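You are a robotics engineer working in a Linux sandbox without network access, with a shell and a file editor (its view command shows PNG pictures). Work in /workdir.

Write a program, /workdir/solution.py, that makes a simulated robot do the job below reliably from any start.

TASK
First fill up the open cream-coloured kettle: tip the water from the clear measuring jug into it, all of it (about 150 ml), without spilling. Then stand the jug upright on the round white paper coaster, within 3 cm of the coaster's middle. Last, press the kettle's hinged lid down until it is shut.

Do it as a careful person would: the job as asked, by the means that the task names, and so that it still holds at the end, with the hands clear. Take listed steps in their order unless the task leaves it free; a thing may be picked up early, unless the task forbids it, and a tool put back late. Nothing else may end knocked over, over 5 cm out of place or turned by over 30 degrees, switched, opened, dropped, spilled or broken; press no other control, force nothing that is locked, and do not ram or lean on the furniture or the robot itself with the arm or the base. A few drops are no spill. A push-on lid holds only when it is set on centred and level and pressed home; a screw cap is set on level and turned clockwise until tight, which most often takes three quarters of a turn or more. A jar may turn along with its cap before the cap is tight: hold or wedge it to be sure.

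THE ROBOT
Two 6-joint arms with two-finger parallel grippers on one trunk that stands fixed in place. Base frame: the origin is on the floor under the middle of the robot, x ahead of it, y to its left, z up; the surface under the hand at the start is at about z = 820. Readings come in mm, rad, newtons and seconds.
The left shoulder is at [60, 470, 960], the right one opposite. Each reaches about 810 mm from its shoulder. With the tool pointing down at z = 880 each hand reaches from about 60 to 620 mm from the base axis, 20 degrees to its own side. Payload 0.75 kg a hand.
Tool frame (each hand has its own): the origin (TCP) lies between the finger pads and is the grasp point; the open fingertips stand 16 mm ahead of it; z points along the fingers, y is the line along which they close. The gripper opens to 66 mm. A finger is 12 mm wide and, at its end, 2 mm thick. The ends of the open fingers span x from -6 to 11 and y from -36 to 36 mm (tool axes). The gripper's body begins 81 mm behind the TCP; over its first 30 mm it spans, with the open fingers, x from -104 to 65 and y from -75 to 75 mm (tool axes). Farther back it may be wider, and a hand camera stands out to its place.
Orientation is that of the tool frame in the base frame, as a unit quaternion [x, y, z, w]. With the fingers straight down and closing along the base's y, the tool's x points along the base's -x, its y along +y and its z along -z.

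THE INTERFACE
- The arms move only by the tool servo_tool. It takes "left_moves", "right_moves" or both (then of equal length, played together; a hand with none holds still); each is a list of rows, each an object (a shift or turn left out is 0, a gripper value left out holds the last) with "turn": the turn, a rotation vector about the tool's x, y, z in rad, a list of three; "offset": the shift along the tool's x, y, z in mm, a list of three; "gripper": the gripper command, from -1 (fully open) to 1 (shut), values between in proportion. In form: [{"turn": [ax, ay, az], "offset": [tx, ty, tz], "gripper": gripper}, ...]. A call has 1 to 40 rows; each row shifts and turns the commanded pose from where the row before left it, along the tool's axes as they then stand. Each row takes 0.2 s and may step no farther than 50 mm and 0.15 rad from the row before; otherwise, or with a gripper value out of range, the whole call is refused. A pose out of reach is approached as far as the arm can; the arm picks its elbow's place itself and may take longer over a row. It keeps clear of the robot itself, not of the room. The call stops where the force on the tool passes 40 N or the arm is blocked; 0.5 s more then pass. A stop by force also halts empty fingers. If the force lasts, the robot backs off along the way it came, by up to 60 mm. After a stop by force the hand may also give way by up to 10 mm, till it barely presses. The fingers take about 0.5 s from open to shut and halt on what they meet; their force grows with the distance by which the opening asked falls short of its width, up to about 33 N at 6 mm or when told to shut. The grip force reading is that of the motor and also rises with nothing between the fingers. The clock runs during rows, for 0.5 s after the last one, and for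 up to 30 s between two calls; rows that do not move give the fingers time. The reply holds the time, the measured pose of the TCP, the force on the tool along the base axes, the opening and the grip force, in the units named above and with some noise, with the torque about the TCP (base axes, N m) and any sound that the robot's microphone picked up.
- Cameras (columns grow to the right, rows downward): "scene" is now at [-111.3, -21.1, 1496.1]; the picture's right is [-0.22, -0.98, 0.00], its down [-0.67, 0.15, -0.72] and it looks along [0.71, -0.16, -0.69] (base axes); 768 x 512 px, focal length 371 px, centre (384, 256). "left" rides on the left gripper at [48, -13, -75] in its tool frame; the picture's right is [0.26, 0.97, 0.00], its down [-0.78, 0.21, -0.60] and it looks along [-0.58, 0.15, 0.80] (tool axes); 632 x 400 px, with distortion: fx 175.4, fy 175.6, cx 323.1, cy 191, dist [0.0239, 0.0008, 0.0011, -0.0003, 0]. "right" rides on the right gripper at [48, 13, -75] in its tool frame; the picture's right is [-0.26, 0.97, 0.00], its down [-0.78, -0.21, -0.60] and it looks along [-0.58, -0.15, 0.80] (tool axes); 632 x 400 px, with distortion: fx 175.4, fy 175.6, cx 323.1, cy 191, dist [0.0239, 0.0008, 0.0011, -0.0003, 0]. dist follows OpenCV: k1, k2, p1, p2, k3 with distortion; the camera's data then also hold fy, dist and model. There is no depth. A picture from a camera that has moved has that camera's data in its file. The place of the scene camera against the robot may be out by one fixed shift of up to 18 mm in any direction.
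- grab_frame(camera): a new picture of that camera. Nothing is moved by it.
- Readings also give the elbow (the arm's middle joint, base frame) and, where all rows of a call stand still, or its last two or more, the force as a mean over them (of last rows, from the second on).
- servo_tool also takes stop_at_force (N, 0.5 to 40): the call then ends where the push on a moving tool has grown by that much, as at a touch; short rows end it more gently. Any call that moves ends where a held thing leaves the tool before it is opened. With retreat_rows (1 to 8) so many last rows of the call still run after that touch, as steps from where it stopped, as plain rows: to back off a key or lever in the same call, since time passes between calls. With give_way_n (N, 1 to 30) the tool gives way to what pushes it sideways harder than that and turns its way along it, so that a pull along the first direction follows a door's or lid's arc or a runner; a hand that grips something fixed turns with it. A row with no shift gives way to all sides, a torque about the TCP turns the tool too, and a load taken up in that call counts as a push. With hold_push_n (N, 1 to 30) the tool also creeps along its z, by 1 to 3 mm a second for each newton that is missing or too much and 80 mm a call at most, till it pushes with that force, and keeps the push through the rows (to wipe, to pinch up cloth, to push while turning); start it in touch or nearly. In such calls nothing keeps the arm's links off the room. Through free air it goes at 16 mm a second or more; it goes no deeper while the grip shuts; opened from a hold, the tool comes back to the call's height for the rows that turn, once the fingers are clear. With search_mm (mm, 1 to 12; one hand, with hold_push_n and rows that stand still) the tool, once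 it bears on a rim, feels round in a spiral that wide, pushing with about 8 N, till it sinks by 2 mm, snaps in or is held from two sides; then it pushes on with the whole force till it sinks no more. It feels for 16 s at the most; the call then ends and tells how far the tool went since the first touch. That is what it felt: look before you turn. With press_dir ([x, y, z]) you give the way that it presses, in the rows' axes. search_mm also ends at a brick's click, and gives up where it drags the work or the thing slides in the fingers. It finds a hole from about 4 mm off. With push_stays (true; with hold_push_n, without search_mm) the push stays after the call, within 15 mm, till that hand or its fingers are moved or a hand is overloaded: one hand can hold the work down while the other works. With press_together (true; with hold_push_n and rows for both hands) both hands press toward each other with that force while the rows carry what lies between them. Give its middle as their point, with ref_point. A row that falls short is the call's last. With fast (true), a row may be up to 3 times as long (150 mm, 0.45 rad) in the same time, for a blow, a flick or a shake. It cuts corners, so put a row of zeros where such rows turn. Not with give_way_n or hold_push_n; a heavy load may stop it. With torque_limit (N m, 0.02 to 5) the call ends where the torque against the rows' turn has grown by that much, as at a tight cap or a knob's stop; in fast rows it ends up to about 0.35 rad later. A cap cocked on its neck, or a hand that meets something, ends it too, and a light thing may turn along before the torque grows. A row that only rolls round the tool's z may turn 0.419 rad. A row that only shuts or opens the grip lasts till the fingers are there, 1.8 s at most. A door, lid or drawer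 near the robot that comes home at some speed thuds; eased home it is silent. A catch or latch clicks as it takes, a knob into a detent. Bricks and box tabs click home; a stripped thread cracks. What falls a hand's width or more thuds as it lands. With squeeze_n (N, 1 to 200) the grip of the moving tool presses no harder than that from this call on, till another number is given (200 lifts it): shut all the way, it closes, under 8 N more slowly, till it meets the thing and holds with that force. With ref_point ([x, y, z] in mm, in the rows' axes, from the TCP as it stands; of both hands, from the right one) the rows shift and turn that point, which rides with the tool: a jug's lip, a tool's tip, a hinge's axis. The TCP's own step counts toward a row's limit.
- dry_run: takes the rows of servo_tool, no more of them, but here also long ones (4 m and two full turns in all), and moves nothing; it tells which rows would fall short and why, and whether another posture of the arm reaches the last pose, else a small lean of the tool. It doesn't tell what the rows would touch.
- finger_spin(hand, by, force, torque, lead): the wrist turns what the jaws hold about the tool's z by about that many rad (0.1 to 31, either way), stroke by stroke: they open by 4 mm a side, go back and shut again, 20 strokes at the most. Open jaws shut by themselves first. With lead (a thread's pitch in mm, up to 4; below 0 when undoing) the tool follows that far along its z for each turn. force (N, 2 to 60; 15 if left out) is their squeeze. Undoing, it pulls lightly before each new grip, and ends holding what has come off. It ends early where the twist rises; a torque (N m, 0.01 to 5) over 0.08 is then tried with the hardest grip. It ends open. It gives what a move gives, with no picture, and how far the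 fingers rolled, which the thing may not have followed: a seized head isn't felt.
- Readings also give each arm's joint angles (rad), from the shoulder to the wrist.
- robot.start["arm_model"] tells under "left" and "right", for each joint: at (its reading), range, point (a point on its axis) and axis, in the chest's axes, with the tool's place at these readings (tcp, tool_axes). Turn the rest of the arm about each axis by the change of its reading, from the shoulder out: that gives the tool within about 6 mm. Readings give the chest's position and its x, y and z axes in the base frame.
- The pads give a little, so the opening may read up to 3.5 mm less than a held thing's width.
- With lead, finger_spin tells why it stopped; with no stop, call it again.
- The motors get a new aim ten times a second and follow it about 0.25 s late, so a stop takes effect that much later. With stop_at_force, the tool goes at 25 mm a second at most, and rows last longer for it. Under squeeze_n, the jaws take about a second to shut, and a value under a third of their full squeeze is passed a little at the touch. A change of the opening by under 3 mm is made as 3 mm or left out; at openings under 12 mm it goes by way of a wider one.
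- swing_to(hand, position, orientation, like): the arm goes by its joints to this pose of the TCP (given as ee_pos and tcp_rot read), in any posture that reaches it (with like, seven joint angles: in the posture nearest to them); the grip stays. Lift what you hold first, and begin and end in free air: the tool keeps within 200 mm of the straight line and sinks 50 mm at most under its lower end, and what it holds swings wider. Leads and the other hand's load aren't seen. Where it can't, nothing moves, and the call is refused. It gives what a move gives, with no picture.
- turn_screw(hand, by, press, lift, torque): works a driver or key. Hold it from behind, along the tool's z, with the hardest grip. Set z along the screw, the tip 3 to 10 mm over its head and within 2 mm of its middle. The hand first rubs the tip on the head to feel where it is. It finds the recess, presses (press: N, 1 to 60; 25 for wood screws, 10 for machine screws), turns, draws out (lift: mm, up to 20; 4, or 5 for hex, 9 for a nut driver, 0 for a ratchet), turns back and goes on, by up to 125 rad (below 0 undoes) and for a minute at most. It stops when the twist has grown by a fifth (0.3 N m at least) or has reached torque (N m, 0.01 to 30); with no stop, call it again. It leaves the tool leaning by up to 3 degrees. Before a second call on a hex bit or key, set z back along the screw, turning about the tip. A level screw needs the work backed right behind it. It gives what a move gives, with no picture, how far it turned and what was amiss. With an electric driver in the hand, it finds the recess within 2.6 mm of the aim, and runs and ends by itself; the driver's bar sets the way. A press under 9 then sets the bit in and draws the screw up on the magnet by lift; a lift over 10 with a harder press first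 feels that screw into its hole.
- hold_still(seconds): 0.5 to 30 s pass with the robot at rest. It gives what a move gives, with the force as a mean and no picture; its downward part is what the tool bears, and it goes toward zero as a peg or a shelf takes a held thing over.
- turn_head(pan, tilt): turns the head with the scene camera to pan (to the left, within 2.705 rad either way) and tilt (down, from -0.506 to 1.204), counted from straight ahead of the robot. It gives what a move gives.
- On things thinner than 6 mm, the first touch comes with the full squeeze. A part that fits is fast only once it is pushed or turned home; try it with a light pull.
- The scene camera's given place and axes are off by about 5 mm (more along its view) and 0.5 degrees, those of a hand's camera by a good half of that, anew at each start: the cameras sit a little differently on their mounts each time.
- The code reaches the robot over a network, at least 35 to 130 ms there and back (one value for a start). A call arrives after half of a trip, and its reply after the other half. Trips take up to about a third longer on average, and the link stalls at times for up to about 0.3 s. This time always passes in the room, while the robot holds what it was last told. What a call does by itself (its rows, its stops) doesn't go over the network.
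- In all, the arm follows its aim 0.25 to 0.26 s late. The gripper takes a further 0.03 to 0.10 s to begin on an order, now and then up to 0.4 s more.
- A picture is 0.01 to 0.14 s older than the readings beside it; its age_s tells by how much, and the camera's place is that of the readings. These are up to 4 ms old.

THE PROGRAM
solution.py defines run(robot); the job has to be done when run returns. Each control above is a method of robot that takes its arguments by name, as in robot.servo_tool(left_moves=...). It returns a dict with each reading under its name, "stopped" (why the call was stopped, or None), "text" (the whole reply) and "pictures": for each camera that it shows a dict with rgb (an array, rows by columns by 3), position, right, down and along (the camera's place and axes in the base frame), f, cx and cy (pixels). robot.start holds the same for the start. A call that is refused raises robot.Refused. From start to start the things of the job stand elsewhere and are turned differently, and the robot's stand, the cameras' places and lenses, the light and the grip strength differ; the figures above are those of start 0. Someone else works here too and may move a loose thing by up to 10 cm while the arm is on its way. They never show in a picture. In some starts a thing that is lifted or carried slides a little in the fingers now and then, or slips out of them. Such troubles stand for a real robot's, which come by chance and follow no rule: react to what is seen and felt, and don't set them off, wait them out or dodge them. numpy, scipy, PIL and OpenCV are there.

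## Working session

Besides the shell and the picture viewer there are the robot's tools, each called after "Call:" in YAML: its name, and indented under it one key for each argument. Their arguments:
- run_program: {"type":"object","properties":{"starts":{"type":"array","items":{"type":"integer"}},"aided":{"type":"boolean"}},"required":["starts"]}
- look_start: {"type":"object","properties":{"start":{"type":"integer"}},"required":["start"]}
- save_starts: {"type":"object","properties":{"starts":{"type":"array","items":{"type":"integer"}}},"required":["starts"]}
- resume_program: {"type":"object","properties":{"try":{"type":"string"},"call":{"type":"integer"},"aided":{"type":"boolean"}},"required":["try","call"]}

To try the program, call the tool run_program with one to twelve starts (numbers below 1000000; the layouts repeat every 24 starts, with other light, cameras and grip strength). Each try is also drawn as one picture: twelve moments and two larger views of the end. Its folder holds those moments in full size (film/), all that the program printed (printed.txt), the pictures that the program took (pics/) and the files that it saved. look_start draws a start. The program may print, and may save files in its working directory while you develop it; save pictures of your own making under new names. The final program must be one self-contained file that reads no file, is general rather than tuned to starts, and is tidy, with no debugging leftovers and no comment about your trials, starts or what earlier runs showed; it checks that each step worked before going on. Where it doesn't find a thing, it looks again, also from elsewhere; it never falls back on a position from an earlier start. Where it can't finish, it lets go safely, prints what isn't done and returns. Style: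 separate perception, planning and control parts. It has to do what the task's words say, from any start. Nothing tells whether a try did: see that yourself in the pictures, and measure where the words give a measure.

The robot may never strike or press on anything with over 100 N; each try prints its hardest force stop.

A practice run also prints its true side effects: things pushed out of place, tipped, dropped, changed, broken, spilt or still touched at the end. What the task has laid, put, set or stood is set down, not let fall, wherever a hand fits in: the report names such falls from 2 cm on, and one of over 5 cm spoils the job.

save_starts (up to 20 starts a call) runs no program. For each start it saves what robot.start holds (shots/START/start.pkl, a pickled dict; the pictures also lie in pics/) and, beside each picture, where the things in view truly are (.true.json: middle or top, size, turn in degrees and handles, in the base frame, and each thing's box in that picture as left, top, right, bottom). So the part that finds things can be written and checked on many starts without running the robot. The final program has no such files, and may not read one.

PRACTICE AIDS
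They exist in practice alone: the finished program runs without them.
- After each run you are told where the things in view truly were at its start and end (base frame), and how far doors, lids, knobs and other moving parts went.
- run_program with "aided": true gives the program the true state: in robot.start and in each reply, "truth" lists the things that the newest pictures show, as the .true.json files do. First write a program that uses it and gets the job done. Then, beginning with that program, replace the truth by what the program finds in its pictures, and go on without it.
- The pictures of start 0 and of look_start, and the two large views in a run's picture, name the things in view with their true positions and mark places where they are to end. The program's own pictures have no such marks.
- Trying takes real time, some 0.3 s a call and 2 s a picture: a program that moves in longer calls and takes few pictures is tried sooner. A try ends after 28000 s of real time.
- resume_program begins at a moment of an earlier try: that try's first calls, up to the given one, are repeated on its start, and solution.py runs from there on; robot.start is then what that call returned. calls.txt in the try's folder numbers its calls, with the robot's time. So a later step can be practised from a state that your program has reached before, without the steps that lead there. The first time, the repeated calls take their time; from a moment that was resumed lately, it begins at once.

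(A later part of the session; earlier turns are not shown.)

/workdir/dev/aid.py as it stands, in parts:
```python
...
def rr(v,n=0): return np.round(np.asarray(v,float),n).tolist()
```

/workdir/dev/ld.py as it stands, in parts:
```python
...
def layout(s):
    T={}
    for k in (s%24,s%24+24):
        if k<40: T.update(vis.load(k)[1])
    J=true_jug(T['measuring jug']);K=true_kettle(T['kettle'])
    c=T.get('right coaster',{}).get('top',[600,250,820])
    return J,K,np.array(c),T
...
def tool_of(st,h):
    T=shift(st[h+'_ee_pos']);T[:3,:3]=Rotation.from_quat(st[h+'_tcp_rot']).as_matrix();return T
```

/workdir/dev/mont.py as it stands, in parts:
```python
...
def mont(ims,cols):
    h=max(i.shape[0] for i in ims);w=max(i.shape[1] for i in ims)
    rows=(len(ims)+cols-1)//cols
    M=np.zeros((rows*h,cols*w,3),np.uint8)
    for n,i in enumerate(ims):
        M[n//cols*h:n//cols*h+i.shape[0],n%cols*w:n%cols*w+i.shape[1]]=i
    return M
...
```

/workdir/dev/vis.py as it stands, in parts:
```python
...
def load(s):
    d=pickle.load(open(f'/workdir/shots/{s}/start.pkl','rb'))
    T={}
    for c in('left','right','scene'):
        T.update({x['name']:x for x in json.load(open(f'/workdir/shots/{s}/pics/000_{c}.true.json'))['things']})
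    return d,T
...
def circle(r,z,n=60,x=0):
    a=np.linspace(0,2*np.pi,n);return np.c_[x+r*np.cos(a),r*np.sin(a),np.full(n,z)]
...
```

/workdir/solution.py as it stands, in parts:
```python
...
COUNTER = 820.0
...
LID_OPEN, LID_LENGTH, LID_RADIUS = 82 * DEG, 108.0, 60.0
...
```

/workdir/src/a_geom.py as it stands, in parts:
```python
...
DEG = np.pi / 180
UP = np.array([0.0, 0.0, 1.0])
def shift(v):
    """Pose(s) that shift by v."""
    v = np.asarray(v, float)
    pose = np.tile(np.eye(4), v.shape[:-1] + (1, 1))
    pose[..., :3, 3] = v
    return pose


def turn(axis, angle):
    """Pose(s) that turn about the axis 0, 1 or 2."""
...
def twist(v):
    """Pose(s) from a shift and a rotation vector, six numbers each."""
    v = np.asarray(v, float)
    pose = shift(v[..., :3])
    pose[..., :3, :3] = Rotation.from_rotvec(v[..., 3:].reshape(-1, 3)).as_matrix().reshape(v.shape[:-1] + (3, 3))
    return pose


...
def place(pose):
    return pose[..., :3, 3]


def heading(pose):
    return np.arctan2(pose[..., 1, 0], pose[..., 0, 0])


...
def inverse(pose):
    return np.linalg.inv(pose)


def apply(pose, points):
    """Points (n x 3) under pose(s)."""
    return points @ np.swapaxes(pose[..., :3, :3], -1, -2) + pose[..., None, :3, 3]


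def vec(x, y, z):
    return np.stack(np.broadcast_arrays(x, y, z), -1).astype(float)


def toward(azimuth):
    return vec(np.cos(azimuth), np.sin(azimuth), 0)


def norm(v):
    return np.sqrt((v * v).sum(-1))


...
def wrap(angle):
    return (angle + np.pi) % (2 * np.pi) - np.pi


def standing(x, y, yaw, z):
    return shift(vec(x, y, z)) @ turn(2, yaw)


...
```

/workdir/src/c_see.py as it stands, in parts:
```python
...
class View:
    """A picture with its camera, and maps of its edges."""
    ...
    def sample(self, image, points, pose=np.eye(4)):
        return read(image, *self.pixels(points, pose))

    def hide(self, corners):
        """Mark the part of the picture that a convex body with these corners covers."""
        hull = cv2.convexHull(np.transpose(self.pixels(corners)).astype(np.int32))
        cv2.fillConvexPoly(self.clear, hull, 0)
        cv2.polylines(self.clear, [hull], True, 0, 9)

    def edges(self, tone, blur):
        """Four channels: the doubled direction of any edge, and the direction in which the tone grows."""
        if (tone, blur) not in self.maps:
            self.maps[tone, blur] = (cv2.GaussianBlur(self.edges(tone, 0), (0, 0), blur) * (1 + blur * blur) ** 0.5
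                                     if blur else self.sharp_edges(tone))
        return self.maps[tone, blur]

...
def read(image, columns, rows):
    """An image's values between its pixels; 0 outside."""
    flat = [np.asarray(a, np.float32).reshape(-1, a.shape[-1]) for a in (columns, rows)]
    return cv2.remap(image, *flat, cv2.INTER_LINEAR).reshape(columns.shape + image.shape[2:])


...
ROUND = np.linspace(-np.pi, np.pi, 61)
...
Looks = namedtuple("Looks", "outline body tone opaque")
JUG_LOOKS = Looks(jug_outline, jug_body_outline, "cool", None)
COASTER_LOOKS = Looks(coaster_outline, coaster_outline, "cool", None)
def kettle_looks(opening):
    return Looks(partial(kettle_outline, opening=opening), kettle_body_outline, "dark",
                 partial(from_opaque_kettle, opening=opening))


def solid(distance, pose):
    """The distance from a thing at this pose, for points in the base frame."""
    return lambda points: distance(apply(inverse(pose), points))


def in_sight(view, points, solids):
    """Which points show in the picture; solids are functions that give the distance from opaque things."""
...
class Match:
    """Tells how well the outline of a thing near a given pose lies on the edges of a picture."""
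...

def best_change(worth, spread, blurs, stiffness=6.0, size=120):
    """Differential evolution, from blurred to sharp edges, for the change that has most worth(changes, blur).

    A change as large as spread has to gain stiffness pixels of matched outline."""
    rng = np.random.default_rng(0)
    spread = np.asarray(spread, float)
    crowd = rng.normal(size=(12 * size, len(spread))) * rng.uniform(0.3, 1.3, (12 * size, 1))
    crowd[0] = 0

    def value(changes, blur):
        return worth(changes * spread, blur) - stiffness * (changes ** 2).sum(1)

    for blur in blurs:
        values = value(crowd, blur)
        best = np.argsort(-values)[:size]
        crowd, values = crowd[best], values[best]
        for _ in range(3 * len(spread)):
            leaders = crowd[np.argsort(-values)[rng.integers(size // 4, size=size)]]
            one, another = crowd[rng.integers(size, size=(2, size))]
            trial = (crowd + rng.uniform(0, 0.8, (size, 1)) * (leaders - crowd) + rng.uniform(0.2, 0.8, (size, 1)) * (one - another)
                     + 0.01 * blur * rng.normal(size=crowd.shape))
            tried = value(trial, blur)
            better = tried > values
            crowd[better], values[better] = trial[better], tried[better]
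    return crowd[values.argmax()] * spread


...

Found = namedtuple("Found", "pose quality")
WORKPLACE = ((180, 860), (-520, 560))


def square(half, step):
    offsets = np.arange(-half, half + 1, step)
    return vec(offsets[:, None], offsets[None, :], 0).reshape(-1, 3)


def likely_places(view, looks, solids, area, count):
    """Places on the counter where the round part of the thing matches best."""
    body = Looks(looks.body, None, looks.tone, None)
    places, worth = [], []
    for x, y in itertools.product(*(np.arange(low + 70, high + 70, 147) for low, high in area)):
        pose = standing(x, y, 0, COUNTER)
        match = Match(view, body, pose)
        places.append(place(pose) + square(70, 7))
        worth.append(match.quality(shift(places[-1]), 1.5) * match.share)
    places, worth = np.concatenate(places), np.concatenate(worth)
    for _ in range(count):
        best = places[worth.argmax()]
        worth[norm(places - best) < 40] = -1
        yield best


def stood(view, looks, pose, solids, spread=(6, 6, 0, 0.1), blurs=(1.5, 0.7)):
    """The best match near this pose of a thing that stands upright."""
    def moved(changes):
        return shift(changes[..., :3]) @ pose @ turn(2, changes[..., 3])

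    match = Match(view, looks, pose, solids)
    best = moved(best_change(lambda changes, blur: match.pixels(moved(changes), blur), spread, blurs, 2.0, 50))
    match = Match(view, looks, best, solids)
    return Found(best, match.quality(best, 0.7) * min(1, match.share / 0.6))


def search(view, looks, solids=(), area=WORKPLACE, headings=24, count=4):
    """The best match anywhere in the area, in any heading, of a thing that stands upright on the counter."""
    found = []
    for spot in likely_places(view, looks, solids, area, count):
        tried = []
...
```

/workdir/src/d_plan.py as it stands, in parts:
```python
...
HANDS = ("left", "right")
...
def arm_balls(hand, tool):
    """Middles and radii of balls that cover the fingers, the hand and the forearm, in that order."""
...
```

View /workdir/dev/m1.png

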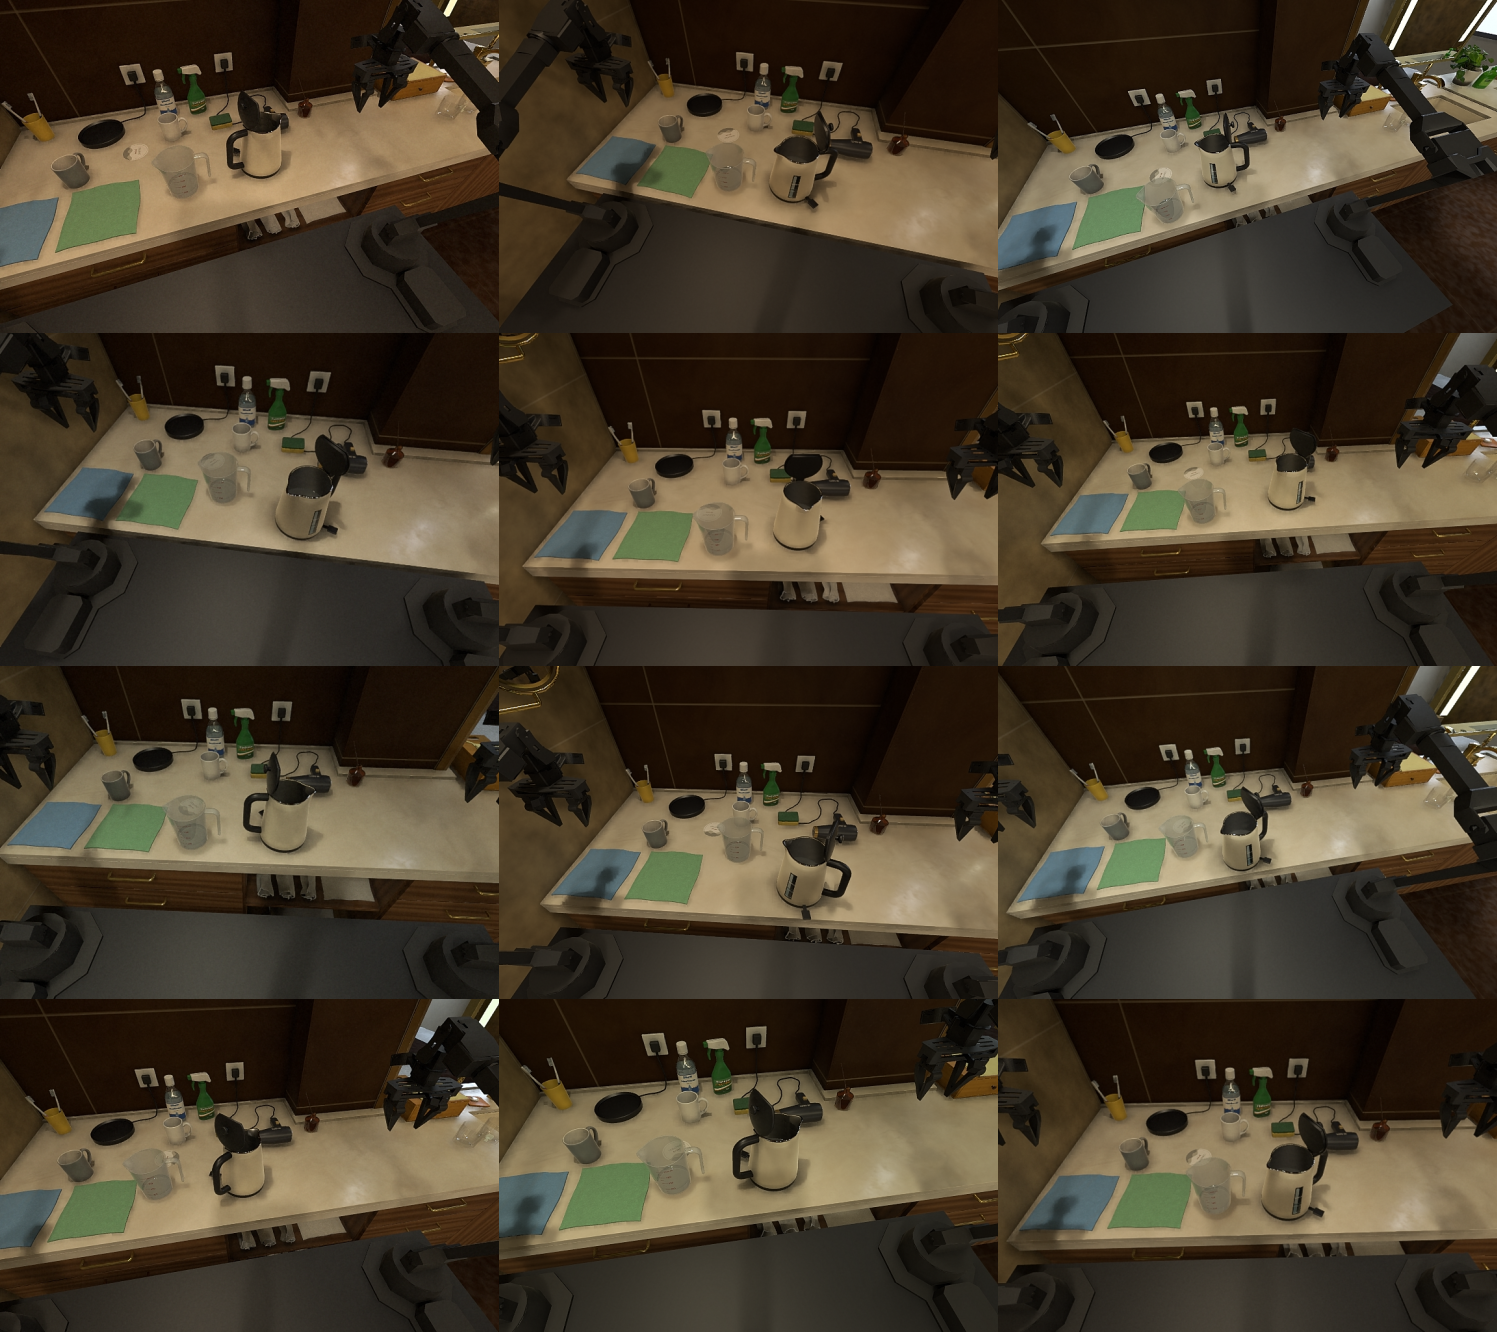

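```bash
cd /workdir && df -h . | tail -1 && python3 - <<'E'
import re
s=open('src/c_see.py').read()

# ---- arms hidden in a view
s=s.replace('''    def edges(self, tone, blur):
''','''    def hide_balls(self, middles, radii):
        depths = apply(inverse(self.pose), middles)[:, 2]
        for column, row, depth, radius in zip(*self.pixels(middles), depths, radii):
            if depth > radius:
                cv2.circle(self.clear, (int(column), int(row)), int(self.focal[0] * radius / depth), 0, -1)

    def edges(self, tone, blur):
''')

# ---- optimiser with a starting point
s=s.replace('''def best_change(worth, spread, blurs, stiffness=6.0, size=120):''','''def best_change(worth, spread, blurs, stiffness, size, near=None):''')
s=s.replace('''    crowd[0] = 0

''','''    crowd[0] = 0
    if near is not None:
        crowd = near / spread + 0.4 * crowd

''')
i=s.index('Found = namedtuple')
s=s[:i]+'''Found = namedtuple("Found", "pose quality")
WORKPLACE = ((180, 860), (-520, 560))
SURE, LIKELY = 0.33, 0.24           # qualities of a match


def square(half, step):
    offsets = np.arange(-half, half + 1, step)
    return vec(offsets[:, None], offsets[None, :], 0).reshape(-1, 3)


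def likely_places(view, looks, area, count):
    """Places on the counter where the round part of the thing matches best."""
    body = Looks(looks.body, None, looks.tone, None)
    places, worth = [], []
    for x, y in itertools.product(*(np.arange(low + 70, high + 70, 147) for low, high in area)):
        pose = standing(x, y, 0, COUNTER)
        match = Match(view, body, pose)
        places.append(place(pose) + square(70, 7))
        worth.append(match.quality(shift(places[-1]), 1.5) * match.share)
    places, worth = np.concatenate(places), np.concatenate(worth)
    for _ in range(count):
        best = places[worth.argmax()]
        worth[norm(places - best) < 40] = -1
        yield best


def stood(view, looks, pose, solids, spread=(6, 6, 0, 0.1)):
    """The best match near this pose of a thing that stands upright."""
    def moved(changes):
        return shift(changes[..., :3]) @ pose @ turn(2, changes[..., 3])

    match = Match(view, looks, pose, solids)
    best = moved(best_change(lambda changes, blur: match.pixels(moved(changes), blur), spread, (1.5, 0.7), 2.0, 50))
    match = Match(view, looks, best, solids)
    return Found(best, match.quality(best, 0.7) * min(1, match.share / 0.6))


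def search(view, looks, solids, area):
    """The best match anywhere in the area, in any heading, of a thing that stands upright on the counter."""
    found = []
    for spot in likely_places(view, looks, area, 4):
        tried = []
        for yaw in np.arange(24) * 15 * DEG:
            pose = shift(spot) @ turn(2, yaw)
            match = Match(view, looks, pose, solids)
            poses = shift(square(12, 4)) @ pose
            quality = match.quality(poses, 1.5) * min(1, match.share / 0.6)
            tried.append(Found(poses[quality.argmax()], quality.max()))
        found += sorted(tried, key=lambda f: -f.quality)[:2]
    found = [stood(view, looks, f.pose, solids) for f in sorted(found, key=lambda f: -f.quality)[:4]]
    return max(found, key=lambda f: f.quality)


def is_white_disc(view, pose, solids):
    """Whether a good part of a coaster at this pose shows, lighter and cooler than the counter round it."""
    disc = square(42, 6)
    inside, around = (apply(pose, points) for points in (disc[norm(disc) < 42], 60 * toward(ROUND)))
    inside_shows, around_shows = in_sight(view, inside, solids), in_sight(view, around, solids)
    if min(inside_shows.mean(), around_shows.mean()) < 0.3:
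        return False
    dark, cool = (view.sample(view.tones[tone], inside[inside_shows])
                  - np.median(view.sample(view.tones[tone], around[around_shows])) for tone in ("dark", "cool"))
    return -0.4 < np.percentile(dark, 30) < -0.05 and 0.05 < np.median(cool) < 0.3


def search_coaster(view, solids, area):
    found = [stood(view, COASTER_LOOKS, shift(spot), solids, (5, 5, 0, 0))
             for spot in likely_places(view, COASTER_LOOKS, area, 12)]
    return max([f for f in found if is_white_disc(view, f.pose, solids)] + [Found(None, 0.0)], key=lambda f: f.quality)


def locate(views, looks, pose, pivot, doubt, solids=()):
    """The best match in all six freedoms near this pose; doubt is a shift and a turn about the pivot."""
    def moved(changes):
        return shift(pivot) @ twist(changes) @ shift(-pivot) @ pose

    def on_edges(changes, blur):
        return sum(match.pixels(moved(changes), blur) for match in matches)

    reach = doubt[0] + doubt[1] * (norm(place(pose) - pivot) + 60)
    pixels = max(view.focal[0] * reach / norm(place(view.pose) - place(pose)) for view in views)
    change = None
    for blurs in ([blur for blur in (8, 4, 2, 1) if blur < max(pixels / 2, 3)], (2, 1, 0.7)):
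        matches = [Match(view, looks, pose if change is None else moved(change), solids) for view in views]
        length = sum(match.length for match in matches)
        change = best_change(on_edges, np.repeat(doubt, 3), blurs, 3 + length / 100, 120, change)
    return Found(moved(change), on_edges(change, 0.7) / max(length, 150))
'''
open('src/c_see.py','w').write(s)
E
cd dev && cat > p6.py <<'E'
from ld import *
for s in range(int(sys.argv[1]),40,2):
    t=time.time();d,T=vis.load(s);p=d['pictures']['scene'];v=View(p);J,K,c,T=layout(s);KL=kettle_looks(LID_OPEN)
    for h in HANDS:
        b,r=arm_balls(h,tool_of(d,h));v.hide_balls(b,r+12)
    k=search(v,KL,(),WORKPLACE);sol=[solid(KL.opaque,k.pose)];j=search(v,JUG_LOOKS,sol,WORKPLACE)
    sol2=sol+[solid(from_jug,j.pose)];co=search_coaster(v,sol2,WORKPLACE)
    def e(f,P): return f'{rr((place(f.pose)-place(P))[:2])} {wrap(heading(f.pose)-heading(P))/DEG:.0f} q{f.quality:.2f}'
    # false matches: hide the true thing
    fs=[]
    for looks,P,r,hh in((KL,k.pose,110,300),(JUG_LOOKS,j.pose,85,150),(None,co.pose,55,1)):
        if P is None: continue
        w=View(p);w.clear=v.clear.copy();w.hide(apply(P,np.concatenate([r*toward(ROUND),r*toward(ROUND)+hh*UP])))
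        f=search(w,looks,(),WORKPLACE) if looks else search_coaster(w,sol2,WORKPLACE)
        fs.append(f'{f.quality:.2f}@{f.pose is not None and rr(place(f.pose)[:2])}')
    print(s,'K',e(k,K),'J',e(j,J),'C',co.pose is not None and rr((place(co.pose)-c-place(j.pose)+place(J))[:2]),f'q{co.quality:.2f}','false',*fs,f'{time.time()-t:.1f}s',flush=True)
E
export OMP_NUM_THREADS=1 OPENBLAS_NUM_THREADS=1; python3 p6.py 0 > o0.txt & python3 p6.py 1 > o1.txt; wait; sort -n o0.txt o1.txt
```

```text
/dev/vda        252G  2.1G   80G   3% /
0 K [1.0, 5.0] 0 q0.53 J [-1.0, 11.0] 2 q0.58 C [1.0, -3.0] q0.59 false 0.21@[614.0, 284.0] 0.25@[632.0, 459.0] 0.37@[741.0, -317.0] 2.5s
1 K [7.0, -6.0] -0 q0.59 J [7.0, -0.0] 2 q0.50 C [-2.0, -2.0] q0.54 false 0.18@[616.0, 236.0] 0.23@[762.0, -313.0] 0.00@False 2.6s
2 K [7.0, -4.0] -1 q0.58 J [12.0, 2.0] 1 q0.51 C [-1.0, -6.0] q0.42 false 0.18@[844.0, -472.0] 0.27@[406.0, -105.0] 0.33@[901.0, 151.0] 2.8s
3 K [1.0, 14.0] -0 q0.58 J [4.0, 16.0] 1 q0.55 C [-2.0, -4.0] q0.51 false 0.17@[842.0, -449.0] 0.29@[918.0, -431.0] 0.34@[631.0, -234.0] 2.8s
4 K [-7.0, -11.0] -1 q0.63 J [-2.0, -5.0] 1 q0.55 C [2.0, -7.0] q0.58 false 0.20@[607.0, 280.0] 0.25@[632.0, 438.0] 0.42@[726.0, -311.0] 2.3s
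5 K [21.0, -8.0] 0 q0.60 J [23.0, -2.0] 1 q0.52 C [5.0, -2.0] q0.41 false 0.20@[595.0, 255.0] 0.28@[449.0, -160.0] 0.36@[712.0, -408.0] 2.3s
6 K [-3.0, 4.0] 0 q0.54 J [5.0, 11.0] 2 q0.47 C [4.0, 3.0] q0.68 false 0.20@[497.0, 95.0] 0.27@[591.0, 510.0] 0.37@[686.0, -283.0] 2.6s
7 K [7.0, -8.0] -0 q0.53 J [6.0, -3.0] 1 q0.47 C [-0.0, 2.0] q0.54 false 0.21@[582.0, 256.0] 0.23@[504.0, -319.0] 0.38@[692.0, -442.0] 2.7s
8 K [16.0, -4.0] -1 q0.62 J [18.0, 1.0] 1 q0.49 C [5.0, -5.0] q0.51 false 0.22@[588.0, 270.0] 0.28@[605.0, 448.0] 0.37@[314.0, -526.0] 2.7s
9 K [-3.0, -1.0] 0 q0.55 J [-1.0, 5.0] 2 q0.50 C [330.0, -104.0] q0.32 false 0.16@[468.0, 104.0] 0.26@[908.0, -443.0] 0.00@False 2.7s
10 K [15.0, -9.0] 0 q0.59 J [18.0, -6.0] 1 q0.54 C [131.0, -587.0] q0.41 false 0.20@[677.0, 441.0] 0.27@[659.0, 439.0] 0.33@[265.0, -100.0] 2.4s
11 K [-0.0, -14.0] -1 q0.57 J [3.0, -12.0] 0 q0.50 C [-1.0, -4.0] q0.56 false 0.18@[532.0, 239.0] 0.25@[280.0, 484.0] 0.36@[896.0, 31.0] 2.3s
12 K [17.0, -8.0] 1 q0.47 J [16.0, -5.0] 1 q0.49 C [-5.0, -5.0] q0.52 false 0.18@[653.0, 281.0] 0.25@[691.0, 428.0] 0.31@[291.0, -109.0] 2.8s
13 K [19.0, 9.0] -1 q0.60 J [24.0, 16.0] 1 q0.56 C [195.0, -491.0] q0.28 false 0.16@[670.0, 364.0] 0.23@[702.0, 555.0] 0.28@[294.0, -45.0] 2.9s
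14 K [-13.0, -6.0] -0 q0.57 J [-11.0, -4.0] 1 q0.49 C [1.0, -0.0] q0.50 false 0.18@[559.0, 289.0] 0.25@[405.0, -151.0] 0.29@[319.0, 633.0] 2.8s
15 K [9.0, -5.0] 1 q0.58 J [12.0, 1.0] 1 q0.56 C [6.0, 3.0] q0.53 false 0.19@[579.0, 367.0] 0.27@[597.0, 552.0] 0.40@[690.0, -197.0] 2.8s
16 K [-0.0, -9.0] 1 q0.62 J [0.0, -4.0] 1 q0.58 C [-3.0, -2.0] q0.57 false 0.16@[457.0, 98.0] 0.27@[799.0, 162.0] 0.36@[893.0, 152.0] 2.4s
17 K [-4.0, -1.0] -0 q0.57 J [-1.0, 3.0] 1 q0.50 C [2.0, -6.0] q0.66 false 0.16@[536.0, 314.0] 0.30@[420.0, -61.0] 0.34@[888.0, 151.0] 2.4s
18 K [14.0, 12.0] 0 q0.61 J [15.0, 14.0] 1 q0.57 C [107.0, -464.0] q0.41 false 0.24@[579.0, 288.0] 0.29@[384.0, -71.0] 0.35@[318.0, -516.0] 2.4s
19 K [1.0, 4.0] -1 q0.59 J [6.0, 12.0] 3 q0.57 C [134.0, -525.0] q0.47 false 0.21@[622.0, 320.0] 0.26@[637.0, 509.0] 0.28@[349.0, -476.0] 2.5s
20 K [-1.0, 3.0] 1 q0.56 J [-2.0, 7.0] 2 q0.55 C [-2.0, -2.0] q0.48 false 0.17@[516.0, 326.0] 0.26@[792.0, 173.0] 0.35@[882.0, 158.0] 2.8s
21 K [7.0, 0.0] 1 q0.58 J [7.0, 4.0] 2 q0.43 C [0.0, 0.0] q0.52 false 0.21@[577.0, 294.0] 0.23@[594.0, 452.0] 0.36@[802.0, 398.0] 2.8s
22 K [4.0, -13.0] 0 q0.63 J [4.0, -8.0] 1 q0.52 C [4.0, -2.0] q0.57 false 0.18@[714.0, 155.0] 0.29@[804.0, 153.0] 0.35@[895.0, 144.0] 2.5s
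23 K [-2.0, -11.0] -1 q0.57 J [-0.0, -5.0] 2 q0.58 C [85.0, -597.0] q0.26 false 0.19@[566.0, 283.0] 0.27@[921.0, -484.0] 0.25@[327.0, 545.0] 2.5s
24 K [-8.0, 1.0] -0 q0.58 J [-6.0, 3.0] 1 q0.56 C [-7.0, -6.0] q0.59 false 0.25@[601.0, 285.0] 0.25@[622.0, 444.0] 0.45@[725.0, -373.0] 2.1s
25 K [8.0, -8.0] 1 q0.56 J [5.0, -5.0] 2 q0.50 C [-2.0, -2.0] q0.58 false 0.18@[649.0, 410.0] 0.23@[638.0, 393.0] 0.32@[256.0, -222.0] 2.2s
26 K [0.0, 11.0] -1 q0.58 J [2.0, 15.0] 1 q0.49 C [-1.0, -3.0] q0.45 false 0.15@[524.0, 347.0] 0.25@[803.0, 182.0] 0.37@[894.0, 165.0] 2.7s
27 K [-6.0, 13.0] 0 q0.60 J [-5.0, 19.0] 2 q0.50 C [-1.0, -2.0] q0.50 false 0.19@[642.0, -275.0] 0.28@[411.0, -34.0] 0.33@[887.0, 173.0] 2.8s
28 K [1.0, 5.0] -0 q0.60 J [4.0, 11.0] 1 q0.51 C [-0.0, -5.0] q0.57 false 0.18@[615.0, 284.0] 0.25@[636.0, 456.0] 0.45@[740.0, -294.0] 2.7s
29 K [-2.0, -11.0] 1 q0.58 J [-2.0, -10.0] 1 q0.50 C [0.0, -3.0] q0.47 false 0.19@[571.0, 236.0] 0.31@[421.0, -159.0] 0.38@[677.0, -381.0] 2.8s
30 K [4.0, 3.0] 1 q0.59 J [6.0, 6.0] 2 q0.47 C [1.0, -0.0] q0.65 false 0.22@[501.0, 91.0] 0.27@[401.0, -61.0] 0.37@[690.0, -264.0] 2.7s
31 K [-6.0, -2.0] -1 q0.53 J [-4.0, 1.0] 1 q0.51 C [-2.0, -3.0] q0.55 false 0.22@[570.0, 252.0] 0.25@[536.0, -188.0] 0.00@False 2.6s
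32 K [20.0, -0.0] -1 q0.62 J [20.0, 3.0] 1 q0.49 C [4.0, -5.0] q0.49 false 0.24@[588.0, 290.0] 0.27@[607.0, 453.0] 0.42@[711.0, -380.0] 2.1s
33 K [-1.0, 1.0] 1 q0.52 J [-1.0, 3.0] 2 q0.52 C [322.0, -103.0] q0.32 false 0.17@[513.0, 316.0] 0.27@[361.0, -99.0] 0.00@False 2.3s
34 K [6.0, -9.0] -0 q0.52 J [10.0, -1.0] 2 q0.49 C [137.0, -587.0] q0.36 false 0.22@[631.0, 273.0] 0.25@[655.0, 454.0] 0.32@[251.0, -102.0] 2.8s
35 K [17.0, -15.0] -1 q0.54 J [19.0, -11.0] 1 q0.52 C [-1.0, -6.0] q0.57 false 0.19@[538.0, 233.0] 0.23@[342.0, -223.0] 0.31@[658.0, -465.0] 2.9s
36 K [-3.0, 4.0] 1 q0.47 J [-0.0, 6.0] 1 q0.45 C [-3.0, -4.0] q0.54 false 0.18@[642.0, 294.0] 0.24@[680.0, 442.0] 0.31@[398.0, -521.0] 2.7s
37 K [8.0, 1.0] -2 q0.65 J [16.0, 10.0] 2 q0.59 C False q0.00 false 0.19@[677.0, 373.0] 0.25@[701.0, 557.0] 2.6s
38 K [-7.0, 14.0] -1 q0.63 J [-3.0, 16.0] 0 q0.51 C [1.0, 1.0] q0.50 false 0.21@[568.0, 302.0] 0.29@[405.0, -131.0] 0.00@False 2.5s
39 K [3.0, -4.0] 1 q0.52 J [7.0, -1.0] 1 q0.49 C [3.0, -2.0] q0.57 false 0.21@[576.0, 359.0] 0.30@[401.0, -114.0] 0.00@False 2.4s
```

```bash
cd /workdir/dev && cat > p7.py <<'E'
from ld import *
ims=[]
for s in range(0,40,1):
    d,T=vis.load(s);p=d['pictures']['scene'];v=View(p);J,K,c,T=layout(s)
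    g=(place(J)+place(K))/2+[80,0,0]+square(220,10)
    ref={t:np.median(v.sample(v.tones[t],g)) for t in v.tones}
    D={t:v.tones[t]-ref[t] for t in ref}
    bare=(abs(D['cool'])<0.09)&(abs(D['green'])<0.045)&(abs(D['dark'])<0.55)
    im=p['rgb'][:,:,::-1].copy();im[~bare]=im[~bare]//2+np.array([0,0,90],np.uint8)
    ims.append(cv2.resize(im[100:440],None,fx=0.8,fy=0.8,interpolation=cv2.INTER_AREA))
cv2.imwrite('m1.png',vis.mont(ims[:15],3))
E
python3 p7.py
```

```text
(no output)
```

View /workdir/dev/m1.png

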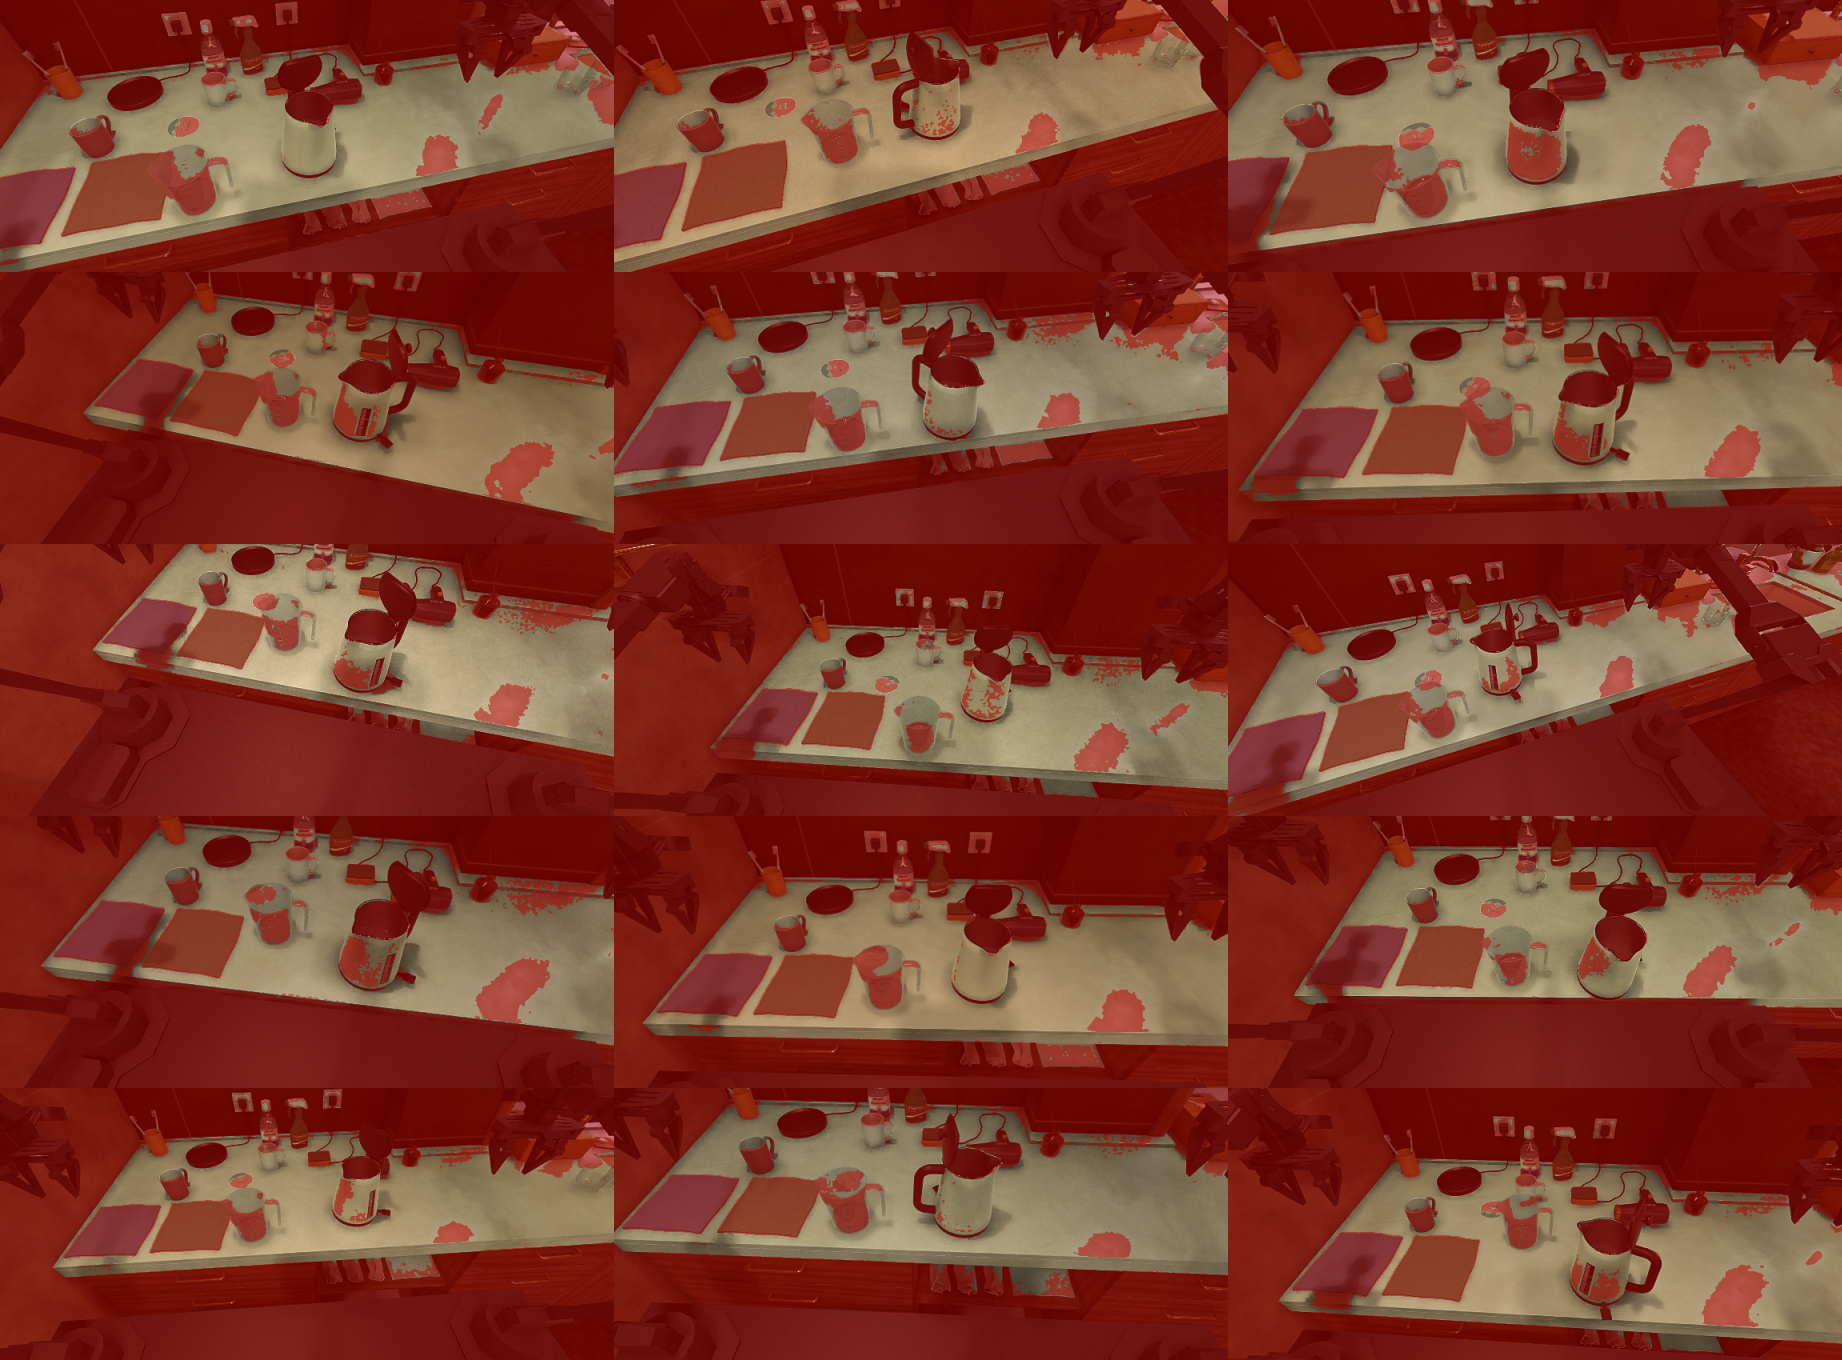

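```bash
cd /workdir && python3 - <<'E'
s=open('src/c_see.py').read()
i=s.index('def is_white_disc'); j=s.index('def locate')
s=s[:i]+'''def bare_counter(view, near):
    """A mask of the pixels that have the colour which the counter has round this place."""
    around = vec(near[0] + 60, near[1], COUNTER) + square(220, 10)
    around = around[in_sight(view, around, ())]
    mask = view.clear > 0
    for tone, limit in (("cool", 0.09), ("green", 0.045), ("dark", 0.55)):
        mask &= np.abs(view.tones[tone] - np.median(view.sample(view.tones[tone], around))) < limit
    return mask.astype(np.uint8)


def is_white_disc(view, bare, pose, solids):
    """Whether a good part of a coaster at this pose shows, lighter and cooler than the bare counter round it."""
    disc = square(42, 6)
    inside, around = (apply(pose, points) for points in (disc[norm(disc) < 42], 62 * toward(ROUND)))
    inside_shows, around_shows = in_sight(view, inside, solids), in_sight(view, around, solids)
    if min(inside_shows.mean(), around_shows.mean()) < 0.3 or view.sample(bare, around[around_shows]).mean() < 0.7:
        return False
    dark, cool = (view.sample(view.tones[tone], inside[inside_shows])
                  - np.median(view.sample(view.tones[tone], around[around_shows])) for tone in ("dark", "cool"))
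    return np.percentile(dark, 30) < -0.05 and np.percentile(dark, 85) < 0.25 and 0.05 < np.median(cool) < 0.25


def search_coaster(view, bare, solids, area):
    found = [stood(view, COASTER_LOOKS, shift(spot), solids, (5, 5, 0, 0))
             for spot in likely_places(view, COASTER_LOOKS, area, 12)]
    white = [f for f in found if is_white_disc(view, bare, f.pose, solids)]
    return max(white + [Found(None, 0.0)], key=lambda f: f.quality)


'''+s[j:]
open('src/c_see.py','w').write(s)
s=open('dev/p6.py').read()
s=s.replace('co=search_coaster(v,sol2','bare=bare_counter(v,(place(k.pose)+place(j.pose))/2);co=search_coaster(v,bare,sol2').replace('search_coaster(w,sol2','search_coaster(w,bare,sol2')
open('dev/p6.py','w').write(s)
E
cd dev; export OMP_NUM_THREADS=1 OPENBLAS_NUM_THREADS=1; python3 p6.py 0 > o0.txt & python3 p6.py 1 > o1.txt; wait; sort -n o0.txt o1.txt | sed 's/K.* C /C /' | awk '{print}' 
```

```text
0 C [1.0, -3.0] q0.59 false 0.21@[614.0, 284.0] 0.25@[632.0, 459.0] 0.00@False 2.3s
1 C [-2.0, -2.0] q0.54 false 0.18@[616.0, 236.0] 0.23@[762.0, -313.0] 0.00@False 2.3s
2 C [-1.0, -6.0] q0.42 false 0.18@[844.0, -472.0] 0.27@[406.0, -105.0] 0.00@False 2.7s
3 C [-2.0, -4.0] q0.51 false 0.17@[842.0, -449.0] 0.29@[918.0, -431.0] 0.00@False 2.7s
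4 C [2.0, -7.0] q0.58 false 0.20@[607.0, 280.0] 0.25@[632.0, 438.0] 0.00@False 2.7s
5 C [5.0, -2.0] q0.41 false 0.20@[595.0, 255.0] 0.28@[449.0, -160.0] 0.00@False 2.7s
6 C [4.0, 3.0] q0.68 false 0.20@[497.0, 95.0] 0.27@[591.0, 510.0] 0.00@False 2.0s
7 C [-0.0, 2.0] q0.54 false 0.21@[582.0, 256.0] 0.23@[504.0, -319.0] 0.00@False 2.0s
8 C [5.0, -5.0] q0.51 false 0.22@[588.0, 270.0] 0.28@[605.0, 448.0] 0.00@False 2.7s
9 C False q0.00 false 0.16@[468.0, 104.0] 0.26@[908.0, -443.0] 2.4s
10 C False q0.00 false 0.20@[677.0, 441.0] 0.27@[659.0, 439.0] 2.5s
11 C [-1.0, -4.0] q0.56 false 0.18@[532.0, 239.0] 0.25@[280.0, 484.0] 0.00@False 2.8s
12 C [-5.0, -5.0] q0.52 false 0.18@[653.0, 281.0] 0.25@[691.0, 428.0] 0.00@False 2.7s
13 C False q0.00 false 0.16@[670.0, 364.0] 0.23@[702.0, 555.0] 2.5s
14 C [1.0, -0.0] q0.50 false 0.18@[559.0, 289.0] 0.25@[405.0, -151.0] 0.00@False 2.7s
15 C [6.0, 3.0] q0.53 false 0.19@[579.0, 367.0] 0.27@[597.0, 552.0] 0.00@False 2.7s
16 C [-3.0, -2.0] q0.57 false 0.16@[457.0, 98.0] 0.27@[799.0, 162.0] 0.00@False 2.6s
17 C [2.0, -6.0] q0.66 false 0.16@[536.0, 314.0] 0.30@[420.0, -61.0] 0.00@False 2.7s
18 C False q0.00 false 0.24@[579.0, 288.0] 0.29@[384.0, -71.0] 1.9s
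19 C False q0.00 false 0.21@[622.0, 320.0] 0.26@[637.0, 509.0] 1.9s
20 C [-2.0, -2.0] q0.48 false 0.17@[516.0, 326.0] 0.26@[792.0, 173.0] 0.00@False 2.5s
21 C [0.0, 0.0] q0.52 false 0.21@[577.0, 294.0] 0.23@[594.0, 452.0] 0.00@False 2.4s
22 C [4.0, -2.0] q0.57 false 0.18@[714.0, 155.0] 0.29@[804.0, 153.0] 0.00@False 2.8s
23 C False q0.00 false 0.19@[566.0, 283.0] 0.27@[921.0, -484.0] 2.5s
24 C [-7.0, -6.0] q0.59 false 0.25@[601.0, 285.0] 0.25@[622.0, 444.0] 0.00@False 2.3s
25 C [-2.0, -2.0] q0.58 false 0.18@[649.0, 410.0] 0.23@[638.0, 393.0] 0.00@False 2.5s
26 C [-1.0, -3.0] q0.45 false 0.15@[524.0, 347.0] 0.25@[803.0, 182.0] 0.00@False 2.2s
27 C [-1.0, -2.0] q0.50 false 0.19@[642.0, -275.0] 0.28@[411.0, -34.0] 0.00@False 2.0s
28 C [-0.0, -5.0] q0.57 false 0.18@[615.0, 284.0] 0.25@[636.0, 456.0] 0.00@False 2.8s
29 C [0.0, -3.0] q0.47 false 0.19@[571.0, 236.0] 0.31@[421.0, -159.0] 0.00@False 2.7s
30 C [1.0, -0.0] q0.65 false 0.22@[501.0, 91.0] 0.27@[401.0, -61.0] 0.33@[308.0, -476.0] 2.6s
31 C [-2.0, -3.0] q0.55 false 0.22@[570.0, 252.0] 0.25@[536.0, -188.0] 0.00@False 2.8s
32 C [4.0, -5.0] q0.49 false 0.24@[588.0, 290.0] 0.27@[607.0, 453.0] 0.00@False 2.2s
33 C False q0.00 false 0.17@[513.0, 316.0] 0.27@[361.0, -99.0] 2.2s
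34 C False q0.00 false 0.22@[631.0, 273.0] 0.25@[655.0, 454.0] 2.5s
35 C [-1.0, -6.0] q0.57 false 0.19@[538.0, 233.0] 0.23@[342.0, -223.0] 0.00@False 2.6s
36 C [-3.0, -4.0] q0.54 false 0.18@[642.0, 294.0] 0.24@[680.0, 442.0] 0.31@[398.0, -521.0] 2.8s
37 C False q0.00 false 0.19@[677.0, 373.0] 0.25@[701.0, 557.0] 2.5s
38 C [1.0, 1.0] q0.50 false 0.21@[568.0, 302.0] 0.29@[405.0, -131.0] 0.00@False 2.5s
39 C [3.0, -2.0] q0.57 false 0.21@[576.0, 359.0] 0.30@[401.0, -114.0] 0.00@False 2.5s
```

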